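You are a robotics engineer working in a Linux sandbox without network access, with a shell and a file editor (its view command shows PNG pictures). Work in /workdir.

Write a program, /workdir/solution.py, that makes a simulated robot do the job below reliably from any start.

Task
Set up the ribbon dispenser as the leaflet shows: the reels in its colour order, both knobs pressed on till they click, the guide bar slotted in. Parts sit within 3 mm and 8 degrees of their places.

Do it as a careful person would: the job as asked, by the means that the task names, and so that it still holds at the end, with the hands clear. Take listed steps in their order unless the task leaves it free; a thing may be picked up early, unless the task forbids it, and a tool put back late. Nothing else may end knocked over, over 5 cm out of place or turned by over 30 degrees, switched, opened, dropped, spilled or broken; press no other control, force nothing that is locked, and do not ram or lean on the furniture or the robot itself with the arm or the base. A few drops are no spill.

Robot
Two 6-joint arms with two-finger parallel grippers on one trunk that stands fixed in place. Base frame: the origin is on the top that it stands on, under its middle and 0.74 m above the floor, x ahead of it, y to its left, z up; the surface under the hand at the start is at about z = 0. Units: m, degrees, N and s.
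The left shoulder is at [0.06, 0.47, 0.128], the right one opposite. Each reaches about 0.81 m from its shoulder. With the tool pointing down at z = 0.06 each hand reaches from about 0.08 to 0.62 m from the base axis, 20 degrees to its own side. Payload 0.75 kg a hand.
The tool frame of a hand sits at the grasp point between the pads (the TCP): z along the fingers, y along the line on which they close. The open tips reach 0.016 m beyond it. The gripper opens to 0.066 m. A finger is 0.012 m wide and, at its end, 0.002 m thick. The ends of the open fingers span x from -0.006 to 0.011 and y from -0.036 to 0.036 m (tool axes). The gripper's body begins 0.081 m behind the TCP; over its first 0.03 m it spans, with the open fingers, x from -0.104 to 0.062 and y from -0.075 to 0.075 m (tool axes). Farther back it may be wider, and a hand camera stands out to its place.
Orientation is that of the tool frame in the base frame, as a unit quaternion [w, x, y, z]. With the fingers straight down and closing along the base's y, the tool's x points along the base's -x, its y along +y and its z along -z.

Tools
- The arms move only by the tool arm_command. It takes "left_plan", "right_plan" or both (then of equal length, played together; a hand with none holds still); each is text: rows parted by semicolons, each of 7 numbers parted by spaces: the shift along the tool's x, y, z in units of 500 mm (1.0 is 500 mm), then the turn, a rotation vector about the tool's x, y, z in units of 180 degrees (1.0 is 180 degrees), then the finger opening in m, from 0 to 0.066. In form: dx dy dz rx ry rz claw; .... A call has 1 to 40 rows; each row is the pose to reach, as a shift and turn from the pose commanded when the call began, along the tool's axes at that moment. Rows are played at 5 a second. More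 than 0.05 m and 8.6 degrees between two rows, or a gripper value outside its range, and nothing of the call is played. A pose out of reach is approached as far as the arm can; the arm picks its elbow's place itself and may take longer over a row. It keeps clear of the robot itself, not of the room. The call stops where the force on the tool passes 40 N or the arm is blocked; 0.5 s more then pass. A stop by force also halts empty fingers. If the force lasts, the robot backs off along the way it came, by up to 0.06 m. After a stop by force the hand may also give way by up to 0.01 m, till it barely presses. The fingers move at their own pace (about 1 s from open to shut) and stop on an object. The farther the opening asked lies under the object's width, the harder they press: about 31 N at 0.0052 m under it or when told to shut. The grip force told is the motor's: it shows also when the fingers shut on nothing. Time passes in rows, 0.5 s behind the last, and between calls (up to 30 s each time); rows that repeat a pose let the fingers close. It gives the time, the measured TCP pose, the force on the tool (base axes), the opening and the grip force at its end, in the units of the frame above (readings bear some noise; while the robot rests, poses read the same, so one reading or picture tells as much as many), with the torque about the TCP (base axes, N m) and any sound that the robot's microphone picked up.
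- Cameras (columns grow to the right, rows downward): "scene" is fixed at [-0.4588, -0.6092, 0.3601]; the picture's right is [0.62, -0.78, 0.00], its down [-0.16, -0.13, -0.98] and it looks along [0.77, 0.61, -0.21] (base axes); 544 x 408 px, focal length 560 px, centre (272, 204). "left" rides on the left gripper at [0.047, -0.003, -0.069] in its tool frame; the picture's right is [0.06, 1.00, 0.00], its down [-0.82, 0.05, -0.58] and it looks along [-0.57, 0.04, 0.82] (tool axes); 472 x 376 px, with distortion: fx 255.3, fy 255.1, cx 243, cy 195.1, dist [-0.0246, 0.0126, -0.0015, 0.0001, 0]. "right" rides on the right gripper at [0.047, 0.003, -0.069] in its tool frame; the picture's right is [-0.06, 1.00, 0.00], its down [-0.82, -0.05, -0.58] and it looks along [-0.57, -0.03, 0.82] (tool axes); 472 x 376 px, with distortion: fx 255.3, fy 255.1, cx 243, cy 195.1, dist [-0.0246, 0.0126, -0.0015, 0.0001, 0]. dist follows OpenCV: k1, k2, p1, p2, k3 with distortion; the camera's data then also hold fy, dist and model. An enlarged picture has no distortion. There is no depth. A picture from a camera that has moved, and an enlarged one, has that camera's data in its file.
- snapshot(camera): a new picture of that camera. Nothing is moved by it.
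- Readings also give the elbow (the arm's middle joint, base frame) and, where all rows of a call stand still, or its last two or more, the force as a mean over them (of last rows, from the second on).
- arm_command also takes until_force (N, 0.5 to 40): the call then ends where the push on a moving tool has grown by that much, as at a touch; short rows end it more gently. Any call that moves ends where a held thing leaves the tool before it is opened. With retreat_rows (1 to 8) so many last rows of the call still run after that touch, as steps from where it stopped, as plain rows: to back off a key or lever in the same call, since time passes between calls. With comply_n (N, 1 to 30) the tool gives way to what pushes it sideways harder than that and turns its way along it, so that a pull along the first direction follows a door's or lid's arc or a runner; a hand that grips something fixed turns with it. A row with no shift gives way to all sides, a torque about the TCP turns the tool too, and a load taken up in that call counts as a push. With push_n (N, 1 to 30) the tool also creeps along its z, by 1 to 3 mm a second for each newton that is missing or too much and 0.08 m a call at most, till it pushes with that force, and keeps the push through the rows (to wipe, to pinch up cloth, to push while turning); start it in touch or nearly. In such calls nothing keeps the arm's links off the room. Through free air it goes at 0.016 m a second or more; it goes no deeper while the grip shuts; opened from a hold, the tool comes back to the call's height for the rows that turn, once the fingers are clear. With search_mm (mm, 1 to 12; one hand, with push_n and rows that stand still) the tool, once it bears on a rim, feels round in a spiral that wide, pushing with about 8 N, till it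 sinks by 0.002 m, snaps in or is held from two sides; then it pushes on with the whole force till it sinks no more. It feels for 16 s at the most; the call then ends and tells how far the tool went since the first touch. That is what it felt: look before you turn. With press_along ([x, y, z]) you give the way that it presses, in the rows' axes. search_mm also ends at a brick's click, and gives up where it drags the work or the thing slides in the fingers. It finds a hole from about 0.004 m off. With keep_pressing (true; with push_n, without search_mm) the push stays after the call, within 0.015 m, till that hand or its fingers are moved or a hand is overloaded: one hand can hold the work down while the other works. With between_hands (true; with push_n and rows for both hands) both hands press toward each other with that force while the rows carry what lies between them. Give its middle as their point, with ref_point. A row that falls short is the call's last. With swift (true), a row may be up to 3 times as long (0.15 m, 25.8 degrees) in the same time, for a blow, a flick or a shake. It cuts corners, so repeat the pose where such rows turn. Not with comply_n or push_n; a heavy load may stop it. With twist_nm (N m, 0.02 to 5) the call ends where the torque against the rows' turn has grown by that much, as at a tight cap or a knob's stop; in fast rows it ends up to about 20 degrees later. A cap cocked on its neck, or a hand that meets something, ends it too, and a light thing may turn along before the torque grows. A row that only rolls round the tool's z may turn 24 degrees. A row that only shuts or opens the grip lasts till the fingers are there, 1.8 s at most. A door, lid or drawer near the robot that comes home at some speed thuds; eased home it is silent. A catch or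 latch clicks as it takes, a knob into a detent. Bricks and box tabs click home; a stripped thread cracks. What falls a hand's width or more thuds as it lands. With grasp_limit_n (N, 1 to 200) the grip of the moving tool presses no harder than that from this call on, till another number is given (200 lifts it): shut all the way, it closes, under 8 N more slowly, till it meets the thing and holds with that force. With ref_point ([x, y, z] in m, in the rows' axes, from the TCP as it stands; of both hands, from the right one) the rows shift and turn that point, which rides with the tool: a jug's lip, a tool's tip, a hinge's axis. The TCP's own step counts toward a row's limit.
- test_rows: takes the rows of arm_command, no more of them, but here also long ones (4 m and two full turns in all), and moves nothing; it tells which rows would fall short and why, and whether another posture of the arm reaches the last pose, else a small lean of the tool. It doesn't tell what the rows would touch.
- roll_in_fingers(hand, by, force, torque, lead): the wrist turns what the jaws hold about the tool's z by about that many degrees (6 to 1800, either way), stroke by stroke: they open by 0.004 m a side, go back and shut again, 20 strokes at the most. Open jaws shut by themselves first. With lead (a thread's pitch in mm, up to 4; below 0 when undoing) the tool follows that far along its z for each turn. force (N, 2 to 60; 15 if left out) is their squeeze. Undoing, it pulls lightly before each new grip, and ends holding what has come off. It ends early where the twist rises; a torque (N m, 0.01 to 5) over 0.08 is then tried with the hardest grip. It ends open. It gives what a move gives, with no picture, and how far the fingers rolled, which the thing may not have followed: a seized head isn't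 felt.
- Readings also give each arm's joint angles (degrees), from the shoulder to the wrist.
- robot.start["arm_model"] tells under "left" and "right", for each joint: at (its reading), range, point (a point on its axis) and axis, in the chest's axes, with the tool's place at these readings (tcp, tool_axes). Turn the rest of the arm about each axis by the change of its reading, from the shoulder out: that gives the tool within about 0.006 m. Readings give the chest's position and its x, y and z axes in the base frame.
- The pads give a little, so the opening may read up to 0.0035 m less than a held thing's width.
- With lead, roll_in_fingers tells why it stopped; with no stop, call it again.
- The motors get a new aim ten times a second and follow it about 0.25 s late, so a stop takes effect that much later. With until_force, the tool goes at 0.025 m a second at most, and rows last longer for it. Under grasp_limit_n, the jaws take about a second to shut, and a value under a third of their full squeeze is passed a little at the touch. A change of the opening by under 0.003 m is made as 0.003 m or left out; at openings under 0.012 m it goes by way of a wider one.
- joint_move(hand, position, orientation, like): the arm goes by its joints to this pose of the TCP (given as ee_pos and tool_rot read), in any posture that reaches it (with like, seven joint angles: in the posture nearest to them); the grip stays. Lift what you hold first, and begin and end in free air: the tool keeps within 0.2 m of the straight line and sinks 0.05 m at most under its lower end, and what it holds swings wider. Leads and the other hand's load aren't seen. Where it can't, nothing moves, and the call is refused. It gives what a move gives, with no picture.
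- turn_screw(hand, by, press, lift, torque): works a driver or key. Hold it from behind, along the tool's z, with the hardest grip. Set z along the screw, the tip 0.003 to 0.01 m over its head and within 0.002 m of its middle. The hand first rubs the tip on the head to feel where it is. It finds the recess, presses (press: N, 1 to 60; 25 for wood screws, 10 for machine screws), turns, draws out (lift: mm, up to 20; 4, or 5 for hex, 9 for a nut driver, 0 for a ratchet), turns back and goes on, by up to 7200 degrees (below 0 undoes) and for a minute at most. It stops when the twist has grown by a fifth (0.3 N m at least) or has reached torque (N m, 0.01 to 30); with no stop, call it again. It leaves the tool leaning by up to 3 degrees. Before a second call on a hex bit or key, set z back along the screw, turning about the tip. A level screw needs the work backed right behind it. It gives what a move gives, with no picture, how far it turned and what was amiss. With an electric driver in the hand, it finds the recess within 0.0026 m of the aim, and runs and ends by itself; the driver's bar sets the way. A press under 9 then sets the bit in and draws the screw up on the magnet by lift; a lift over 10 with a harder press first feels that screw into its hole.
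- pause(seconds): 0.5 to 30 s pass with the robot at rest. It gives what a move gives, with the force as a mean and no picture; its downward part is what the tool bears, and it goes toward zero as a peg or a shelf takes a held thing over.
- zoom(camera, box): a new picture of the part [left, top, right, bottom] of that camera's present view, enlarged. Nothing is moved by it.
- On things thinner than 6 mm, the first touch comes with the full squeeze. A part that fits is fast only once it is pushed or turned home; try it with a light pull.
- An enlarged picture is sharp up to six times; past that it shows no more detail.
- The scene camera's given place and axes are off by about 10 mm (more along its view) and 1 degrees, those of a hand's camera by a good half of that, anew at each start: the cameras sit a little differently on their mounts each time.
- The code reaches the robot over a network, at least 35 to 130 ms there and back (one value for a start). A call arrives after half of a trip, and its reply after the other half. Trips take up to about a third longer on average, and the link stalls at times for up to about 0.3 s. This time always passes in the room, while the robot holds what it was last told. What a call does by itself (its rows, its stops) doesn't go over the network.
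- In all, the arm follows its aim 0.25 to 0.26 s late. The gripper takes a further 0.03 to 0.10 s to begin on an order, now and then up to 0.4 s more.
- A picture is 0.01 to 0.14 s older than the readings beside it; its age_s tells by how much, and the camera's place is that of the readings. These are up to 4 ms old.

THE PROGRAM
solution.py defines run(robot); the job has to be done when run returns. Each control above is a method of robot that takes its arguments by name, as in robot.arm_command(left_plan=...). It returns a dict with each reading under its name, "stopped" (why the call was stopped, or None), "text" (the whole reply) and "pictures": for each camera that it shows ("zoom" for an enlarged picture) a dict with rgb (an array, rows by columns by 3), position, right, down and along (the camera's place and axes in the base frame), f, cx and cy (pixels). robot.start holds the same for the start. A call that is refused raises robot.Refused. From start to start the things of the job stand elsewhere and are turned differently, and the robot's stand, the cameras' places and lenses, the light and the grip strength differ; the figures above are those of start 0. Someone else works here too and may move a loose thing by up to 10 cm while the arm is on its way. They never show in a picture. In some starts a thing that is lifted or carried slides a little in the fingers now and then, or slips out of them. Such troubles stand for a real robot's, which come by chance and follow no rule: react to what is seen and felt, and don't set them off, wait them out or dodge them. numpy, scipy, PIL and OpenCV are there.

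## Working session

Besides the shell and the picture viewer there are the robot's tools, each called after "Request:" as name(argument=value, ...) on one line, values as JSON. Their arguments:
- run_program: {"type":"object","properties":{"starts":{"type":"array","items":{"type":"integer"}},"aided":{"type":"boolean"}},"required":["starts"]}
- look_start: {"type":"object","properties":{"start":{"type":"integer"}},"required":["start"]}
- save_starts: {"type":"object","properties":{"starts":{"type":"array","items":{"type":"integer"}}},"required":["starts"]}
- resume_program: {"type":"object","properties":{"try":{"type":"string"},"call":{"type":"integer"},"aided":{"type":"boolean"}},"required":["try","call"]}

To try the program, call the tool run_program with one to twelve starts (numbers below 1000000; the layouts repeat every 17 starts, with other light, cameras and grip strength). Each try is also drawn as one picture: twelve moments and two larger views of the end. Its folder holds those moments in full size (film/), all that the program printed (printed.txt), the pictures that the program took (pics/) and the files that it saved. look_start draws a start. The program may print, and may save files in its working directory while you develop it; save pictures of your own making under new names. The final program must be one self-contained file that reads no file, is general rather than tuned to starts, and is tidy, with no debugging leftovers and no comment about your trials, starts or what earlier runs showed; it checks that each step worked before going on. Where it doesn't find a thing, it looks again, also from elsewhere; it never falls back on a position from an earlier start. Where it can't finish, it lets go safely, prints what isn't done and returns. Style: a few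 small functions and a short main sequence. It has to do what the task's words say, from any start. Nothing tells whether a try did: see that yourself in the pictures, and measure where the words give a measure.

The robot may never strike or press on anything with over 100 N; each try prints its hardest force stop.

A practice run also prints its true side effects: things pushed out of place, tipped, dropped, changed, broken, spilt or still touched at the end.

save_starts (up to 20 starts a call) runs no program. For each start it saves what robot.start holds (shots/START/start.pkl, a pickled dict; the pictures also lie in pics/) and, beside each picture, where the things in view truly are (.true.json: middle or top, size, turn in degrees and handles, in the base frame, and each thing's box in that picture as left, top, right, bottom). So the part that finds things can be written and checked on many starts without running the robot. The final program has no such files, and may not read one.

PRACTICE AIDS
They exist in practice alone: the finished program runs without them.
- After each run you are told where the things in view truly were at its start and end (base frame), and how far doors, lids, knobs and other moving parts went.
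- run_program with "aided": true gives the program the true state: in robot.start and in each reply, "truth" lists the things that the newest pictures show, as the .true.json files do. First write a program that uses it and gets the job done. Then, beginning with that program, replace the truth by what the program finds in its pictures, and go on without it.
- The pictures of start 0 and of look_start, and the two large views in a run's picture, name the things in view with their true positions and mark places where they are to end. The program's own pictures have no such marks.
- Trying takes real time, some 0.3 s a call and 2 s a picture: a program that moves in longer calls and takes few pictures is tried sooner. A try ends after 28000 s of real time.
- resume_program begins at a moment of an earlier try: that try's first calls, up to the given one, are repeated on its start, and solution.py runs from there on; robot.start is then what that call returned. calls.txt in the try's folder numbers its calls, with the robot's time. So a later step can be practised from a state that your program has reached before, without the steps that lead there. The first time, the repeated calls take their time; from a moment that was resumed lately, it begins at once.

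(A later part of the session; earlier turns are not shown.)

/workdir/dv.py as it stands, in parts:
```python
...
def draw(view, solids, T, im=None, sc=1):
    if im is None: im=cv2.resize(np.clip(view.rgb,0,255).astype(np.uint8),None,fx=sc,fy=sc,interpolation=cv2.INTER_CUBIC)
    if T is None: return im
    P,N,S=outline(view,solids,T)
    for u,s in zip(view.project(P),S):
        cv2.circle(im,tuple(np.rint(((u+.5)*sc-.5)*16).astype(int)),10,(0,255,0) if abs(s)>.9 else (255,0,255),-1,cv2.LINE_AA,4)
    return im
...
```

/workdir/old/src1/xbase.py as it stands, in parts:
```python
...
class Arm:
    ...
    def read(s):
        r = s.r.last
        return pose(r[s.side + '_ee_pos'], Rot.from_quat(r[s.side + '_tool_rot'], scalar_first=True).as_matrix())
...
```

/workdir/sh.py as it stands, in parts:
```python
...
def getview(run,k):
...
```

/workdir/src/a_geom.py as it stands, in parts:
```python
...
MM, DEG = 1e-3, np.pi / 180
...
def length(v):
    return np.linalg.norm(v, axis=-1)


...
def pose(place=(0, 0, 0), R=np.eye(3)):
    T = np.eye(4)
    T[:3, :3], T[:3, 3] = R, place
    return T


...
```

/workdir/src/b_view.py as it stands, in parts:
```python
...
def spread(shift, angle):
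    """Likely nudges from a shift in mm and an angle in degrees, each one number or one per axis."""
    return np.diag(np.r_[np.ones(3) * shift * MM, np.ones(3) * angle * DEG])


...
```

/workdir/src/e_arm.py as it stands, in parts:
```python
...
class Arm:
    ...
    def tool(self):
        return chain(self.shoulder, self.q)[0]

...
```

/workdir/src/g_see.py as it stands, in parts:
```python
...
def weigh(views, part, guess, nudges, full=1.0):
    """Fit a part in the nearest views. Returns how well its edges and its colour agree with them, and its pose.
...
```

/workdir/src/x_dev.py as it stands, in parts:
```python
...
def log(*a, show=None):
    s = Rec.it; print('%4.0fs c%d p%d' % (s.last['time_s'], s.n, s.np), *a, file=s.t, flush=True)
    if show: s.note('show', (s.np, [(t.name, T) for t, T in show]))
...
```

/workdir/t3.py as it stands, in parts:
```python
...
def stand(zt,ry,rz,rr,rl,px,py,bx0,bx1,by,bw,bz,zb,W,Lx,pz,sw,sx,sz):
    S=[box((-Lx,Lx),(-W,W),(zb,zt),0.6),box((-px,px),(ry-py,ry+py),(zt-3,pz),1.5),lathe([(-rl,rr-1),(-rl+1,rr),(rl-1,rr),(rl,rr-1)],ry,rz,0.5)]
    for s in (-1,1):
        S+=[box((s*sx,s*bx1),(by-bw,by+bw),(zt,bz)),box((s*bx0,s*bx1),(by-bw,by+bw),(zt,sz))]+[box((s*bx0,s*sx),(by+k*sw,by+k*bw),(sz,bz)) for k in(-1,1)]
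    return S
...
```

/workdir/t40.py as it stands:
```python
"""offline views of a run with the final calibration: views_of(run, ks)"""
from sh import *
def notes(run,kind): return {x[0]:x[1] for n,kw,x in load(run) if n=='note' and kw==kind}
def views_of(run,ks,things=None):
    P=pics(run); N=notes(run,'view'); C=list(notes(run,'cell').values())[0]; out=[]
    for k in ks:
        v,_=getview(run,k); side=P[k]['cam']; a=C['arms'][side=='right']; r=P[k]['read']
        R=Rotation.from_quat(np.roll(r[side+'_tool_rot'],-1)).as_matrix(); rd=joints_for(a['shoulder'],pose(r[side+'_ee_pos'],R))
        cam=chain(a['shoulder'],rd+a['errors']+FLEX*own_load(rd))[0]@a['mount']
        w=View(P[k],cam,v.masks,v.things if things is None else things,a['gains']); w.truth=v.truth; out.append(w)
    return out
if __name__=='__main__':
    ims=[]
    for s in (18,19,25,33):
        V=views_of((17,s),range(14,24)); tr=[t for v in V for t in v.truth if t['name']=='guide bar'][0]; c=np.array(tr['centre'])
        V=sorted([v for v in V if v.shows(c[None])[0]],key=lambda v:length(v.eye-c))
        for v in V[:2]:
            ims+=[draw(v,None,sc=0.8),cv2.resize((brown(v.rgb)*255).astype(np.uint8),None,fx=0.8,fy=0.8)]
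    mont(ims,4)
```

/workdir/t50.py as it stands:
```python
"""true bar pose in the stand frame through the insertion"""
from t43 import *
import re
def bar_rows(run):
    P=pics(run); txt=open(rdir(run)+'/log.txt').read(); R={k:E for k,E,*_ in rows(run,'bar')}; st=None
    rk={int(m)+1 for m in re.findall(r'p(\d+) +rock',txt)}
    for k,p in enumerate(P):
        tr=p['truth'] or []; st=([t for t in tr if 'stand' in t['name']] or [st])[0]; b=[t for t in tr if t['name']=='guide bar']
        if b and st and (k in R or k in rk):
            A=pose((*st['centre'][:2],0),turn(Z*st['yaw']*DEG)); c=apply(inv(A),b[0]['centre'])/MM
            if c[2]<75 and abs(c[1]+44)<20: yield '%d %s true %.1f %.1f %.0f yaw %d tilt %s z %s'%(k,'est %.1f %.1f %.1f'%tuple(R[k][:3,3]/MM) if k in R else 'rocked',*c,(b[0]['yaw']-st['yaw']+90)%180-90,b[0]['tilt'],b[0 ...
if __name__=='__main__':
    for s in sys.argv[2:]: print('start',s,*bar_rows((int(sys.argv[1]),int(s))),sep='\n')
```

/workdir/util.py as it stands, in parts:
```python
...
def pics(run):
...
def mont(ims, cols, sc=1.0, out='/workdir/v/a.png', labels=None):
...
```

```bash
cd /workdir && python - <<'E' 2>&1 | head -30
from sh import *
ims=[];lab=[]
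for run,ks in (((20,39),(181,183,189,191,193,195)),((20,62),(266,268,270,271,272,273))):
  for k in ks:
    v,S=getview(run,k); im=draw(v,None,sc=.7)
    for t,T in S: draw(v,t,T,im,.7)
    ims.append(im); lab.append(k)
mont(ims,4,labels=lab)
E
python t43.py 20 39 knob 181 190 | cut -c1-110; python t43.py 20 62 knob 264 273 | cut -c1-150; grep 'p191 ' runs/020_start39/log.txt | tail -4; grep -h '  hold' runs/0{18,20}_*/log.txt -H | tr -d '[]' | awk '{d=sqrt($7*$7+$8*$8+$9*$9); if (d>2.5 && $5=="hold") print substr($1,6,11),$4,$6,$7,$8,$9,$10,$11,$12}' | head -40
```

```text
181 [109.9  15.2  84.4] [-0.  0.] true [109.6  15.1  85. ] 116.0 90 [0.067, 0.102] stand [0.254, -0.006] 25.0
183 [102.1  13.7  81. ] [ 0.4 -0.3] true [100.7  14.8  84. ] 116.0 90 [0.067, 0.102] stand [0.254, -0.006] 25.
185 [102.1  13.7  81. ] [ 0.4 -0.3] true [100.7  14.8  84. ] 116.0 90 [0.067, 0.102] stand [0.254, -0.006] 25.
187 [97.7 13.8 81.2] [-0.1 -0.1] true [96.9 13.9 84. ] 117.0 90 [0.067, 0.102] stand [0.253, -0.005] 26.0
189 [97.  13.2 80.5] [-0.3  0.2] true [96.  14.4 84. ] 117.0 90 [0.067, 0.102] stand [0.253, -0.005] 26.0
264 [121.8  15.7  83.8] [0.3 0.3] true [122.2  14.1  83. ] -30.0 92 [0.067, 0.099] stand [0.289, 0.059] 47.0
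266 [111.2  15.3  85.7] [-0.2 -0.1] true [111.6  13.8  85. ] -31.0 92 [0.069, 0.101] stand [0.289, 0.059] 47.0
268 [101.1  14.7  77.8] [ 0.4 -1.2] true [99.5 13.5 84. ] -30.0 92 [0.067, 0.1] stand [0.289, 0.059] 47.0
270 [98.2 14.9 78.8] [-0.4  0.3] true [96.7 15.  86. ] -46.0 89 [0.07, 0.103] stand [0.29, 0.06] 47.0
272 [116.9  16.1  81.9] [ 0.3 -0.1] true [96.7 13.6 90. ] -50.0 89 [0.073, 0.107] stand [0.302, 0.077] 47.0
 482s c383 p191   inspect knob 0.59 [1.7 0.5]
 482s c383 p191   absent knob 0.64
 482s c383 p191   absent guide bar 0.03
 482s c383 p191 SAVE
018_start35 p207 0.76 1.6 -0. -7.5 -0.2 -2.7 0.6
018_start35 p213 0.85 3.6 0.5 -8.7 -0.2 20.2 0.4
018_start38 p209 0.54 -1.1 0.2 -4.7 0.4 -0.5 1.
018_start44 p219 0.58 -1.5 0.1 -2.4 0. -0.3 0.
018_start46 p33 0.64 0.1 -0. 3. -0. 1. 0.
020_start39 p183 0.72 -2.1 -0. 2.7 -0.1 -0. 0.1
020_start55 p295 0.68 0.1 0.3 -2.8 0. 0.9 -1.2
020_start55 p296 0.73 0.2 0.2 2.6 0.1 2.1 0.5
020_start55 p299 0.68 0.1 -0.1 -2.7 0. -0.7 -0.9
020_start55 p301 0.80 -0.1 0.1 3.4 -0.2 -7.3 1.
020_start55 p342 0.77 -0.3 -0.4 -2.9 0. 1.6 -0.1
020_start55 p348 0.51 0.3 -0.6 3.2 -0. -2. -0.2
020_start55 p360 0.69 -0.7 -1. -5.3 -0. 7.8 -1.
020_start55 p361 0.82 0.3 0.1 4.3 0.1 -6.5 1.1
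020_start58 p197 0.61 -0.8 0. -3.1 -0.1 -0. -0.3
020_start58 p269 0.80 2.5 -0.4 -0.7 0. -4.8 -0.1
020_start58 p303 0.90 0.2 -0.6 4.2 0. -1.7 0.
020_start58 p314 0.86 -0.2 0.2 3.5 -0. -1.7 -0.1
020_start58 p348 0.90 -0.1 0.1 3.4 -0. -1.7 -0.
020_start60 p81 0.65 4.4 0.1 4.3 -0.1 -0.5 0.1
020_start60 p239 0.96 -0.4 0. 4.4 0. -0.6 0.2
020_start62 p254 0.74 1.8 0.1 -2.5 0.1 -0.1 -0.3
020_start62 p268 0.44 -4.1 -0.3 5.4 -0.2 -1.4 0.5
020_start62 p354 0.61 1.8 -0.1 -2.3 -0.1 1.7 -0.5
020_start64 p213 0.84 -1.2 -0.2 8.4 0. -1.4 0.1
020_start64 p216 0.87 -2.2 0.2 1.7 0. -0.1 -0.
020_start64 p341 0.65 1. 0.1 3.9 -0. 2.8 -0.2
020_start67 p285 0.67 0.3 -1.8 5.1 0.4 5.5 1.
020_start67 p299 0.47 -0.2 0.1 3.5 0. -4.2 -0.3
```

View /workdir/v/a.png

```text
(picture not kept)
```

```bash
cd /workdir
cat > t51.py <<'E'
from t40 import *
import glob,re
for d in sorted(glob.glob('runs/018_*')+glob.glob('runs/020_*')):
    run=(int(d[5:8]),int(d.split('start')[1])); P=pics(run); N=notes(run,'view')
    for k,q,mv in re.findall(r'p(\d+) +hold (\S+) \[(.*?)\]',open(d+'/log.txt').read()):
        k=int(k); mv=np.array(mv.split(),float)
        if length(mv[:3])<1.6: continue
        v,S=getview(run,k); part,T=S[0]
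        if 'bar' in part.name: continue
        tr=[t for t in P[k]['truth']+P[k-1]['truth'] if t['name'].endswith(part.name.split()[-1])]; c=min((np.array(t['centre']) for t in tr),key=lambda c:length(c-T[:3,3]))
        still=weigh([v],part,part.pose,spread(.1,.1),.6)[0]; R=v.tool[:3,:3]
        print(run,k,part.name[:6],'still %.2f new'%still,q,mv[[0,2,4]],'err before',((part.pose[:3,3]-c)@R/MM).round()[::2],'after',((T[:3,3]-c)@R/MM).round()[::2])
E
python t51.py 2>&1 | head -50
```

```text
(18, 35) 64 blue r still 0.14 new 0.65 [ 0.1 -2.4  1.1] err before [-0.  2.] after [-0. -0.]
(18, 35) 207 knob still 0.27 new 0.76 [ 1.6 -7.5 -2.7] err before [-4. 10.] after [-2.  2.]
(18, 35) 213 knob still 0.33 new 0.85 [ 3.6 -8.7 20.2] err before [-4.  9.] after [-0.  1.]
(18, 35) 225 knob still 0.90 new 0.97 [ 1.4 -1.3  1.2] err before [0. 0.] after [ 1. -1.]
(18, 36) 30 green  still 0.15 new 0.73 [-1.6  0.8 -0.2] err before [-0.  2.] after [-2.  3.]
(18, 36) 231 knob still 0.52 new 0.79 [ 0.4 -1.7 -0.1] err before [4. 1.] after [ 4. -0.]
(18, 37) 61 blue r still 0.23 new 0.67 [ 0.4 -1.8 -0.1] err before [-1.  2.] after [-0. -0.]
(18, 38) 209 knob still 0.01 new 0.54 [-1.1 -4.7 -0.5] err before [3. 4.] after [ 2. -0.]
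(18, 44) 219 knob still 0.04 new 0.58 [-1.5 -2.4 -0.3] err before [4. 0.] after [ 2. -2.]
(18, 46) 33 green  still 0.07 new 0.64 [0.1 3.  1. ] err before [-1. -3.] after [-1.  0.]
(18, 46) 211 knob still 0.36 new 0.85 [ 0.5 -1.9  0.9] err before [2. 3.] after [2. 1.]
(20, 39) 183 knob still 0.59 new 0.72 [-2.1  2.7 -0. ] err before [5. 2.] after [3. 5.]
(20, 51) 214 knob still 0.05 new 0.76 [-0.6 -1.9  0.3] err before [-4.  3.] after [-5.  1.]
(20, 57) 140 red re still 0.38 new 0.71 [-0.1  2.1  2.5] err before [ 4. -2.] after [4. 0.]
(20, 57) 270 knob still 0.06 new 0.85 [1.  2.  6.8] err before [ 4. -2.] after [ 5. -0.]
(20, 58) 197 knob still 0.06 new 0.61 [-0.8 -3.1 -0. ] err before [1. 3.] after [ 0. -0.]
(20, 60) 81 yellow still 0.05 new 0.65 [ 4.4  4.3 -0.5] err before [-0. -2.] after [4. 3.]
(20, 62) 254 knob still 0.55 new 0.74 [ 1.8 -2.5 -0.1] err before [-3.  0.] after [-1. -2.]
(20, 62) 268 knob still 0.37 new 0.44 [-4.1  5.4 -1.4] err before [-1. -1.] after [-5.  4.]
(20, 62) 291 green  still 0.52 new 0.61 [ 1.4 -1.   1.4] err before [-5.  0.] after [-3. -1.]
(20, 62) 343 purple still 0.50 new 0.64 [ 1.9 -1.5  0.6] err before [-5.  1.] after [-3. -1.]
(20, 62) 354 pink r still 0.55 new 0.61 [ 1.8 -2.3  1.7] err before [-5.  3.] after [-3.  1.]
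```

```bash
cd /workdir && cat > t52.py <<'E'
from t50 import *
for s in sys.argv[2:]:
    R=list(bar_rows((int(sys.argv[1]),int(s)))); print('start',s)
    for i,r in enumerate(R):
        if 'rocked' in r and 'rocked' not in R[i-1]:
            f=lambda r: re.sub(r' z \[.*','',r).replace('yaw ','y').replace('tilt ','t').replace('rocked true ','')
            print('  ',f(R[i-1]),'|',f(r),'|',f(R[i+1]) if i+1<len(R) else '')
E
python t52.py 20 51 57 58 59 60 62 64 67 55 2>&1 | head -50
```

```text
start 51
   237 est 0.2 -43.4 71.7 true -1.5 -44.0 72 y0 t1 | 238 0.5 -44.0 58 y0 t1 | 239 -0.5 -43.0 48 y0 t2
start 57
   326 est 0.3 -44.3 72.4 true -1.7 -43.9 71 y0 t1 | 327 0.2 -43.4 51 y0 t0 | 328 -0.7 -43.7 45 y0 t0
start 58
   246 est 0.4 -43.8 73.2 true 1.4 -43.5 74 y0 t1 | 247 5.9 -43.8 61 y0 t3 | 248 4.5 -44.2 55 y0 t6
   259 est -2.7 -44.0 71.4 true 4.5 -44.2 73 y0 t0 | 262 13.9 -43.8 60 y0 t5 | 263 13.1 -43.3 52 y0 t9
   272 est -0.7 -43.5 74.5 true 9.5 -43.6 74 y0 t3 | 273 13.6 -42.5 59 y1 t4 | 274 10.3 -44.1 52 y0 t9
   340 est -1.0 -44.2 71.1 true 7.6 -44.8 73 y0 t0 | 341 12.6 -44.2 62 y0 t4 | 342 10.8 -43.2 52 y0 t9
   351 est -0.7 -44.3 72.1 true 6.4 -42.9 74 y0 t1 | 352 12.2 -42.8 66 y0 t3 | 353 12.6 -44.2 57 y-1 t7
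   362 est -0.0 -44.2 73.0 true -9.4 -44.2 73 y1 t3 | 363 -5.8 -44.0 61 y0 t2 | 364 -5.8 -44.0 55 y0 t6
   393 est -2.0 -44.1 72.7 true -0.8 -43.4 74 y1 t1 | 396 1.4 -43.5 61 y0 t1 | 397 0.9 -44.4 46 y0 t1
start 59
   258 est -0.4 -45.2 74.6 true -3.1 -44.4 74 y0 t1 | 259 -0.1 -44.2 56 y0 t5 | 260 -0.2 -43.2 45 y1 t1
start 60
   248 est -0.0 -44.1 73.7 true 1.1 -44.0 73 y0 t0 | 249 1.1 -44.0 56 y0 t1 | 250 0.3 -43.4 45 y0 t0
start 62
   465 est 0.1 -44.5 73.5 true 4.7 -45.0 70 y0 t0 | 466 1.2 -46.2 60 y0 t4 | 467 0.8 -45.3 58 y0 t5
   482 est -0.4 -44.1 72.5 true -0.9 -43.9 73 y-1 t1 | 483 0.8 -45.3 60 y0 t3 | 484 -0.2 -45.7 59 y0 t4
   496 est -0.5 -44.8 73.8 true -1.5 -45.2 73 y0 t1 | 497 0.8 -45.3 60 y0 t3 | 498 0.8 -45.3 58 y0 t4
   539 est -0.2 -44.8 73.1 true 0.4 -44.4 72 y0 t1 | 540 0.4 -44.4 57 y0 t0 | 541 0.4 -44.4 46 y0 t1
start 64
   224 est 0.1 -43.5 74.0 true -11.0 -42.0 72 y0 t5 | 225 -7.0 -44.0 59 y0 t4 | 226 -13.0 -43.0 52 y0 t9
   346 est -0.6 -43.6 73.6 true -5.0 -43.0 73 y-1 t1 | 347 -1.0 -44.0 57 y0 t1 | 348 -1.0 -44.0 45 y-1 t0
start 67
   291 est -0.2 -43.8 72.0 true 13.5 -42.6 72 y0 t2 | 292 18.4 -43.4 58 y0 t5 | 293 16.5 -43.1 52 y0 t9
   339 est 0.1 -44.3 72.8 true 3.2 -44.0 73 y0 t1 | 340 1.2 -43.7 58 y0 t1 | 341 1.2 -43.7 45 y0 t1
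start 55
   275 est 0.6 -43.6 73.3 true 0.6 -43.1 74 y0 t0 | 276 1.2 -44.4 63 y1 t2 | 277 1.8 -45.7 62 y1 t2
   350 est 0.4 -44.7 71.5 true -3.8 -45.5 74 y0 t1 | 351 -1.6 -45.2 64 y0 t0 | 352 -0.6 -45.5 64 y-1 t0
   454 est 1.5 -43.5 81.7 true -7.7 -45.2 67 y-1 t2 | 456 -12.8 -44.4 52 y-1 t9 | 457 -15.0 -44.6 52 y-1 t9
   467 est 0.1 -43.6 69.4 true -10.2 -43.2 68 y0 t9 | 468 -8.3 -43.9 56 y0 t5 | 469 -11.5 -43.8 52 y0 t9
   479 est -0.5 -44.3 72.0 true -14.6 -43.7 68 y-1 t12 | 480 -13.3 -43.1 54 y-2 t10 | 481 -15.9 -44.2 53 y-2 t9
   563 est -0.5 -44.5 74.4 true -13.7 -44.0 72 y0 t5 | 564 -11.8 -44.7 57 y0 t7 | 565 -14.0 -45.0 52 y0 t9
   598 est 0.0 -44.2 71.8 true -21.3 -44.3 69 y-1 t10 | 599 -18.1 -44.5 55 y-1 t10 | 600 -21.7 -45.2 52 y-1 t9
```

```bash
cd /workdir
grep TROUBLE runs/020_start57/log.txt | cut -c1-80; python t43.py 20 57 knob 200 275 | cut -c1-75 | awk 'NR%2==1' | head -12; grep -v 'absent\|miss' runs/020_start55/log.txt | grep -m1 -B12 'TROUBLE the yellow' | cut -c1-100; grep -v 'absent\|inspect' runs/020_start64/log.txt | grep -m1 -B6 'TROUBLE' | cut -c1-100; grep 'inspect yellow' runs/020_start55/log.txt | awk '{printf "%s %s ",$3,$8 $9}' | head -c 400
```

```text
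 467s c351 p172 TROUBLE the knob is not where it was
 580s c460 p232 TROUBLE the knob did not go onto the rod
200 [-110.5   14.9   85.8] [ 0.1 -0.1] true [-108.2   15.1   87. ] 74.0 95 
204 [-110.7   15.1   84.6] [0.1 0.1] true [-108.2   15.1   86. ] 74.0 95 [0
208 [-110.4   15.8   85.6] [-0.4 -0.4] true [-107.6   17.2   87. ] 73.0 94 
212 [-111.    15.6   84.1] [-0.3  0.2] true [-107.9   15.3   86. ] 72.0 95 
216 [-110.7   17.    85.4] [-0.9 -0.5] true [-107.7   18.5   87. ] 71.0 96 
220 [-110.9   15.9   84.7] [-0.2 -0.1] true [-108.4   17.3   86. ] 71.0 96 
224 [-110.9   16.4   86. ] [-1.  -0.5] true [-107.4   17.5   88. ] 70.0 96 
228 [-110.8   14.9   84.7] [-0.   0.3] true [-108.2   16.3   86. ] 71.0 95 
232 [-110.9   16.8   85.2] [-1.  -0.4] true [-108.    16.6   87. ] 70.0 96 
272 [-121.5   13.6   84.3] [-0.3  0. ] true [-121.5   13.    84. ] 74.0 90 
 814s c623 p301   hold 0.80 [-0.1  0.1  3.4 -0.2 -7.3  1. ]
 854s c655 p313   stand 0.54 [-0.5 -0.1 -0.3 -0.4 -0.   0.2]
 854s c655 p313   inspect green reel 0.47 [-1.2  0.7]
 854s c655 p313   inspect blue reel 0.54 [-0.3  1.4]
 854s c655 p313   inspect yellow reel 0.28 [19.8  0.7]
 854s c655 p313   inspect pink reel 0.48 [-1.4  1.4]
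 854s c655 p313   inspect red reel -inf False
 854s c655 p313   inspect purple reel 0.60 [-0.1  0.7]
 854s c655 p313   inspect knob 0.49 [0.  0.6]
 854s c655 p313   inspect knob 0.97 [-0.6  0.3]
 854s c655 p313 found red reel -inf False
 869s c659 p315   see 0.00 [-0.1 -3.2  0.9 -1.8 -0.7 -0.1]
 869s c659 p315 TROUBLE the yellow reel is not where it was
 638s c497 p228   stand 0.50 [ 0.9 -0.7  0.4  0.3 -0.4  0.4]
 638s c497 p228 SAVE
 649s c502 p230 move guide bar left cost 1.7 pitch 0 False
 653s c504 p231   see 0.22 [-7.6 -3.1  0.  -0.  -0.   0.2]
 654s c505 p231     miss [-0.5  0.7  1.1] [-1  1  1 -1 -1 -1]
 654s c506 p232   see 0.25 [ 0.2 -0.   0.   0.  -0.1  0.6]
 656s c507 p232 TROUBLE something is in the way of the left hand
p114 [0.61.1] p140 [0.91.1] p178 [1.1.2] p210 [1.11.2] p240 [0.91.7] p264 [20.40.8] p279 [0.21.3] p313 [19.80.7] p337 [0.11.4] p354 [0.61. p370 [20.0.9] p392 [0.41.1] p405 [19.70.8] p429 [0.31.6] p442 [0.41.6] p459 [0.0.7] p471 [0.20.8] p483 [19.80.7] p505 [0.21.3] p518 [19.80.7] p542 [0.31.6] p555 [0.31.5] p567 [20.0.8] p589 [-0.11.1] p602 [20.30.8] 
```

```bash
cd /workdir && wc -l src/*.py && cat src/a_geom.py src/b_view.py
```

```text
  109 src/a_geom.py
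  163 src/b_view.py
  115 src/c_shapes.py
   45 src/d_kin.py
  149 src/e_arm.py
  163 src/f_cell.py
  372 src/g_see.py
   90 src/h_plan.py
  233 src/i_do.py
   73 src/j_main.py
   54 src/x_dev.py
   14 src/y5.py
    8 src/y6.py
   23 src/y7.py
 1611 total
from contextlib import suppress
from itertools import product

import cv2
import numpy as np
from scipy.ndimage import gaussian_filter1d
from scipy.optimize import least_squares, linear_sum_assignment
from scipy.spatial import ConvexHull
from scipy.spatial.transform import Rotation

MM, DEG = 1e-3, np.pi / 180
X, Y, Z = np.eye(3)


class Trouble(Exception):
    """A step did not work out."""


# ---------------------------------------------------------------- geometry

def unit(v):
    return v / (np.linalg.norm(v, axis=-1, keepdims=True) + 1e-12)


def length(v):
    return np.linalg.norm(v, axis=-1)


def ramp(value, low, high):
    return np.clip((value - low) / (high - low), 0, 1)


def turn(rotvec):
    return cv2.Rodrigues(np.asarray(rotvec, float))[0]


def rotvec(R):
    return Rotation.from_matrix(R).as_rotvec()


def pose(place=(0, 0, 0), R=np.eye(3)):
    T = np.eye(4)
    T[:3, :3], T[:3, 3] = R, place
    return T


def inv(T):
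    return pose(-T[:3, :3].T @ T[:3, 3], T[:3, :3].T)


def apply(T, points):
    return np.asarray(points) @ T[:3, :3].T + T[:3, 3]


def nudged(T, step):
    """T shifted by step[:3] and turned about its own origin by step[3:], in the outer axes."""
    return pose(T[:3, 3] + step[:3], turn(step[3:]) @ T[:3, :3] if len(step) > 3 else T[:3, :3])


def gap(A, B):
    """The step that nudges A onto B."""
    return np.r_[B[:3, 3] - A[:3, 3], rotvec(B[:3, :3] @ A[:3, :3].T)]


class Solid:
    """A convex solid. A face's tone is 1 if it has the colour by which its thing is known, 0 if not.

    end_tone is that of the faces that look along x."""

    def __init__(self, points, tone=1.0, end_tone=None):
        hull = ConvexHull(points)
        self.points = hull.points[hull.vertices]
        self.planes = np.unique(hull.equations.round(7), axis=0)
        self.tones = np.where(np.abs(self.planes[:, 0]) > 0.9, tone if end_tone is None else end_tone, tone)
        face, corner = np.nonzero(hull.neighbors > np.arange(len(hull.neighbors))[:, None])
        normals = hull.equations[np.c_[face, hull.neighbors[face, corner]], :3]
        ends = hull.points[hull.simplices[face[:, None], (corner[:, None] + [1, 2]) % 3]]
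        bend = (normals[:, 0] * normals[:, 1]).sum(1)
        real = bend < 0.9999
        self.ends, self.normals, self.sharp = ends[real], normals[real], bend[real] < 0.6

    def edges(self, eye):
        facing = np.einsum('ijk,ik->ij', self.normals, eye - self.ends[:, 0]) > 0
        return self.ends[(facing[:, 0] != facing[:, 1]) | (self.sharp & facing[:, 0])]

    def hit(self, eye, rays):
        """How many ray lengths from the eye each ray enters the solid (inf if it misses), and the tone there."""
        slope = rays @ self.planes[:, :3].T + 1e-15
        t = -(self.planes @ np.r_[eye, 1]) / slope
        fronts, leave = np.where(slope < 0, t, 0), np.where(slope > 0, t, np.inf).min(1)
        enter = fronts.max(1)
        return np.where(enter < leave, enter, np.inf), self.tones[fronts.argmax(1)] * (enter < leave)

    def distance(self, points):
        return (points @ self.planes[:, :3].T + self.planes[:, 3]).max(-1)


def box(x, y, z, bevel=0.0, **tones):
    """A box from its spans in mm."""
    corners = np.array(list(product(x, y, z)), float)
    inward = np.sign(corners.mean(0) - corners) * bevel
    return Solid(np.vstack([corners + inward * (1 - axis) for axis in (X, Y, Z)]) * MM, **tones)


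def lathe(profile, y=0.0, z=0.0, sides=40, **tones):
    """A round solid along x from (x, radius) pairs in mm."""
    angles = np.linspace(0, 2 * np.pi, sides, endpoint=False)
    points = [(x, y + r * np.cos(a), z + r * np.sin(a)) for x, r in profile for a in angles]
    return Solid(np.array(points) * MM, **tones)


# ---------------------------------------------------------------- fitting shapes to pictures

OPPONENTS = np.array([[0.33, 1.5, 0], [0.33, -1.5, 1.2], [0.33, 0, -1.2]], np.float32)


def camera_of(picture):
    return pose(picture['position'], turn(rotvec(np.c_[picture['right'], picture['down'], picture['along']])))


class View:
    """A picture and its camera. masks are things that ride with the camera, things those that stand around."""

    def __init__(self, picture, camera, masks, things=(), gains=1.0):
        self.camera, self.masks, self.things, self.arm, self.read = camera, masks, things, None, None
        self.focal = np.array([picture['f'], picture.get('fy', picture['f'])])
        self.centre = np.array([picture['cx'], picture['cy']]) - 0.5
        self.dist = np.array(picture.get('dist', np.zeros(5)), float)
        self.rgb = cv2.GaussianBlur((picture['rgb'] * gains).astype(np.float32), (0, 0), 0.6)
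        self.size, self.toned = np.array(self.rgb.shape[1::-1]), {}

    @property
    def eye(self):
        return self.camera[:3, 3]

    def tone(self, tone):
        if tone not in self.toned:
            self.toned[tone] = tone(self.rgb).astype(np.float32)
        return self.toned[tone]

    def project(self, points):
        p = apply(inv(self.camera), points)
        x, y = (np.clip(p[..., i] / np.maximum(p[..., 2], 1e-4), -2, 2) for i in (0, 1))
        k1, k2, p1, p2, k3 = self.dist
        r2 = np.minimum(x * x + y * y, 2)
        k = 1 + r2 * (k1 + r2 * (k2 + r2 * k3)) + 2 * p1 * y + 2 * p2 * x
        return np.stack([x * k + p2 * r2, y * k + p1 * r2], -1) * self.focal + self.centre

    def shows(self, points, but=None):
        pixels = self.project(points)
        seen = ((pixels > 3) & (pixels < self.size - 4)).all(-1)
        for mask in self.masks:
            seen[seen] = ~mask.hides(0 * X, apply(inv(self.camera), points[seen]))
        for thing in self.things:
            if thing.tone and thing.pose is not None and thing is not but:
                seen[seen] = ~thing.hides(self.eye, points[seen])
        return seen


def sample(image, pixels):
    return cv2.remap(image, pixels.astype(np.float32), None, cv2.INTER_LINEAR, borderMode=cv2.BORDER_REPLICATE)


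def outline(view, thing, T, count=500):
    """Visible edge points of a thing at pose T, their normals in the picture and the step in tone there."""
    eye = apply(inv(T), view.eye)
    ends = np.vstack([solid.edges(eye) for solid in thing.solids])
    run = np.r_[0, np.cumsum(length(np.diff(unit(ends - eye), axis=1)[:, 0]))]
    at = np.interp(np.arange(0, run[-1], 1 / view.focal[0]), run, np.arange(len(run)))
    along = np.diff(ends, axis=1)[at.astype(int), 0]
    points = ends[at.astype(int), 0] + along * (at % 1)[:, None]
    keep = np.nonzero(view.shows(apply(T, points), thing))[0]
    keep = keep[::len(keep) // count + 1]
    points, along, rays = points[keep], unit(along[keep]), points[keep] - eye
    across = unit(np.cross(rays, along)) * 0.4 * MM
    depths, tones = np.stack([s.hit(eye, np.vstack([rays, rays + across, rays - across])) for s in thing.solids], 1)
    tones = np.take_along_axis(tones, depths.argmin(0)[None], 0).reshape(3, -1)
    keep = depths.min(0)[:len(rays)] > 1 - 0.3 * MM / length(rays)
    here, ahead, aside = (view.project(apply(T, points + d)) for d in (0, along * MM, across))
    normals = unit(ahead - here)[:, ::-1] * [1, -1]
    normals *= np.sign(((aside - here) * normals).sum(1, keepdims=True))
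    return apply(T, points[keep]), normals[keep], (tones[1] - tones[2])[keep]


def edge_strengths(view, tone, pixels, normals, steps, reach):
    """For each edge point and each half pixel along its normal: how well such an edge shows, and the contrast."""
    lines = pixels[:, None] + normals[:, None] * np.arange(-reach - 2, reach + 2.1, 0.5)[:, None]
    sideways = normals[:, None, ::-1] * [1, -1]
    colours, tones = (sum(sample(image, lines + k * sideways) for k in (-1.5, 0, 1.5)) / 3
                      for image in (view.rgb, view.tone(tone)))
    contrast = length(gaussian_filter1d(colours @ OPPONENTS, 1.2, axis=1, order=1))
    strength = contrast / (gaussian_filter1d(colours.mean(2), 8, axis=1) + 25) / 0.02
    agrees = ramp(gaussian_filter1d(tones, 2.5, axis=1, order=1) * steps[:, None], 0.003, 0.025)
    gate = np.where(np.abs(steps)[:, None] > 0.9, 0.2 + 0.8 * agrees, np.where(np.abs(steps)[:, None] > 0.1, 1, 0.5))
    return (gate * strength ** 2 / (1 + strength ** 2))[:, 4:-4], contrast[:, 4:-4]


def nearest_edges(offsets, strengths, contrast, within=2.5):
    """Offset and strength of the likeliest peak of contrast on each line."""
    before, here, after = contrast[:, :-2], contrast[:, 1:-1], contrast[:, 2:]
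    peaks = strengths[:, 1:-1] * (here >= before) * (here >= after)
    peaks *= ramp(here / (here.max(1, keepdims=True) + 1e-6), 0.15, 0.5)
    fine = offsets[1:-1] + np.clip(0.25 * (after - before) / np.maximum(2 * here - before - after, 1e-6), -0.25, 0.25)
    best = np.arange(len(peaks)), (peaks * np.exp(-0.5 * (fine / within) ** 2)).argmax(1)
    return fine[best], peaks[best]


def best_step(offsets, strengths, J, start):
    """Random search for the step, in units of the prior's spread, that lays most edge points on edges."""
    rng = np.random.default_rng(0)
    rows, blur = np.arange(len(J)), offsets[-1] / 4
    steps = np.vstack([np.zeros(J.shape[1]), start + rng.normal(size=(1500, J.shape[1]))])
    while blur > 0.6:
        table = cv2.dilate(strengths, np.ones((1, 2 * int(blur) + 1)))
        table = gaussian_filter1d(table, blur, axis=1, mode='constant')
        table[:, [0, -1]] = 0
        columns = np.clip(np.rint(2 * (steps @ J.T - offsets[0])), 0, len(offsets) - 1).astype(int)
        score = table[rows, columns].mean(1) - 0.002 * ((steps - start) ** 2).sum(1)
        best = steps[np.argsort(-score)[:30]]
        scatter = np.linalg.cholesky(np.linalg.inv(J.T @ J / len(J) * (2.5 / blur) ** 2 + 6 * np.eye(J.shape[1])))
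        steps = np.vstack([best, np.repeat(best, 15, 0) + rng.normal(size=(450, J.shape[1])) @ scatter.T])
        blur *= 0.75
    return steps[0]


def edge_table(views, thing, T, spread, limit):
    """Offsets searched, edge strengths and contrasts there, and the pixels that each edge point moves per nudge."""
    lines, rates = [], []
    for view in views:
        points, normals, steps = outline(view, thing, T, 200 + 400 // len(views))
        if len(points) > 15:
            pixels = view.project(points)
            moves = spread.T[:, None, :3] + np.cross(spread.T[:, None, 3:], points - T[:3, 3])
            rates.append(((view.project(points + 0.01 * moves) - pixels) * normals).sum(2).T / 0.01)
            lines.append((view, thing.tone, pixels, normals, steps))
    if not lines:
        return None
    J = np.vstack(rates)
    reach = int(np.clip(2.5 * np.median(length(J)), 4, limit))
    return np.arange(-reach, reach + 0.1, 0.5), *np.hstack([edge_strengths(*line, reach) for line in lines]), J


def fit(views, thing, guess, spread):
    """Lay a thing's edges on those of the pictures. spread (6 x n) spans the likely nudges of the guess.

    Returns the share of the edges that the pictures bear out, and the pose."""
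    state, quality = np.zeros(spread.shape[1]), 0.0
    for limit in (40, 8, 4, 4, 4):
        table = edge_table(views, thing, nudged(guess, spread @ state), spread, limit)
        if table is None:
            return 0.0, guess
        offsets, strengths, contrast, J = table
        if limit > 4:
            some = slice(None, None, len(J) // 250 + 1)
            state += best_step(offsets, strengths[some], J[some], -state)
            continue
        miss, found = nearest_edges(offsets, strengths, contrast)
        step = np.zeros_like(state)
        for _ in range(6):
            weight = found / (1 + ((miss - J @ step) / 0.8) ** 2) ** 2
            step = np.linalg.solve(J.T * weight @ J + np.eye(len(state)), J.T @ (weight * miss) - state)
        state, quality = state + step, np.mean(found * (np.abs(miss - J @ step) < 1.2))
    return quality, nudged(guess, spread @ state)


def spread(shift, angle):
    """Likely nudges from a shift in mm and an angle in degrees, each one number or one per axis."""
    return np.diag(np.r_[np.ones(3) * shift * MM, np.ones(3) * angle * DEG])


def best_of(scored):
    return max(scored, key=lambda pair: pair[0], default=(-np.inf, None))
```

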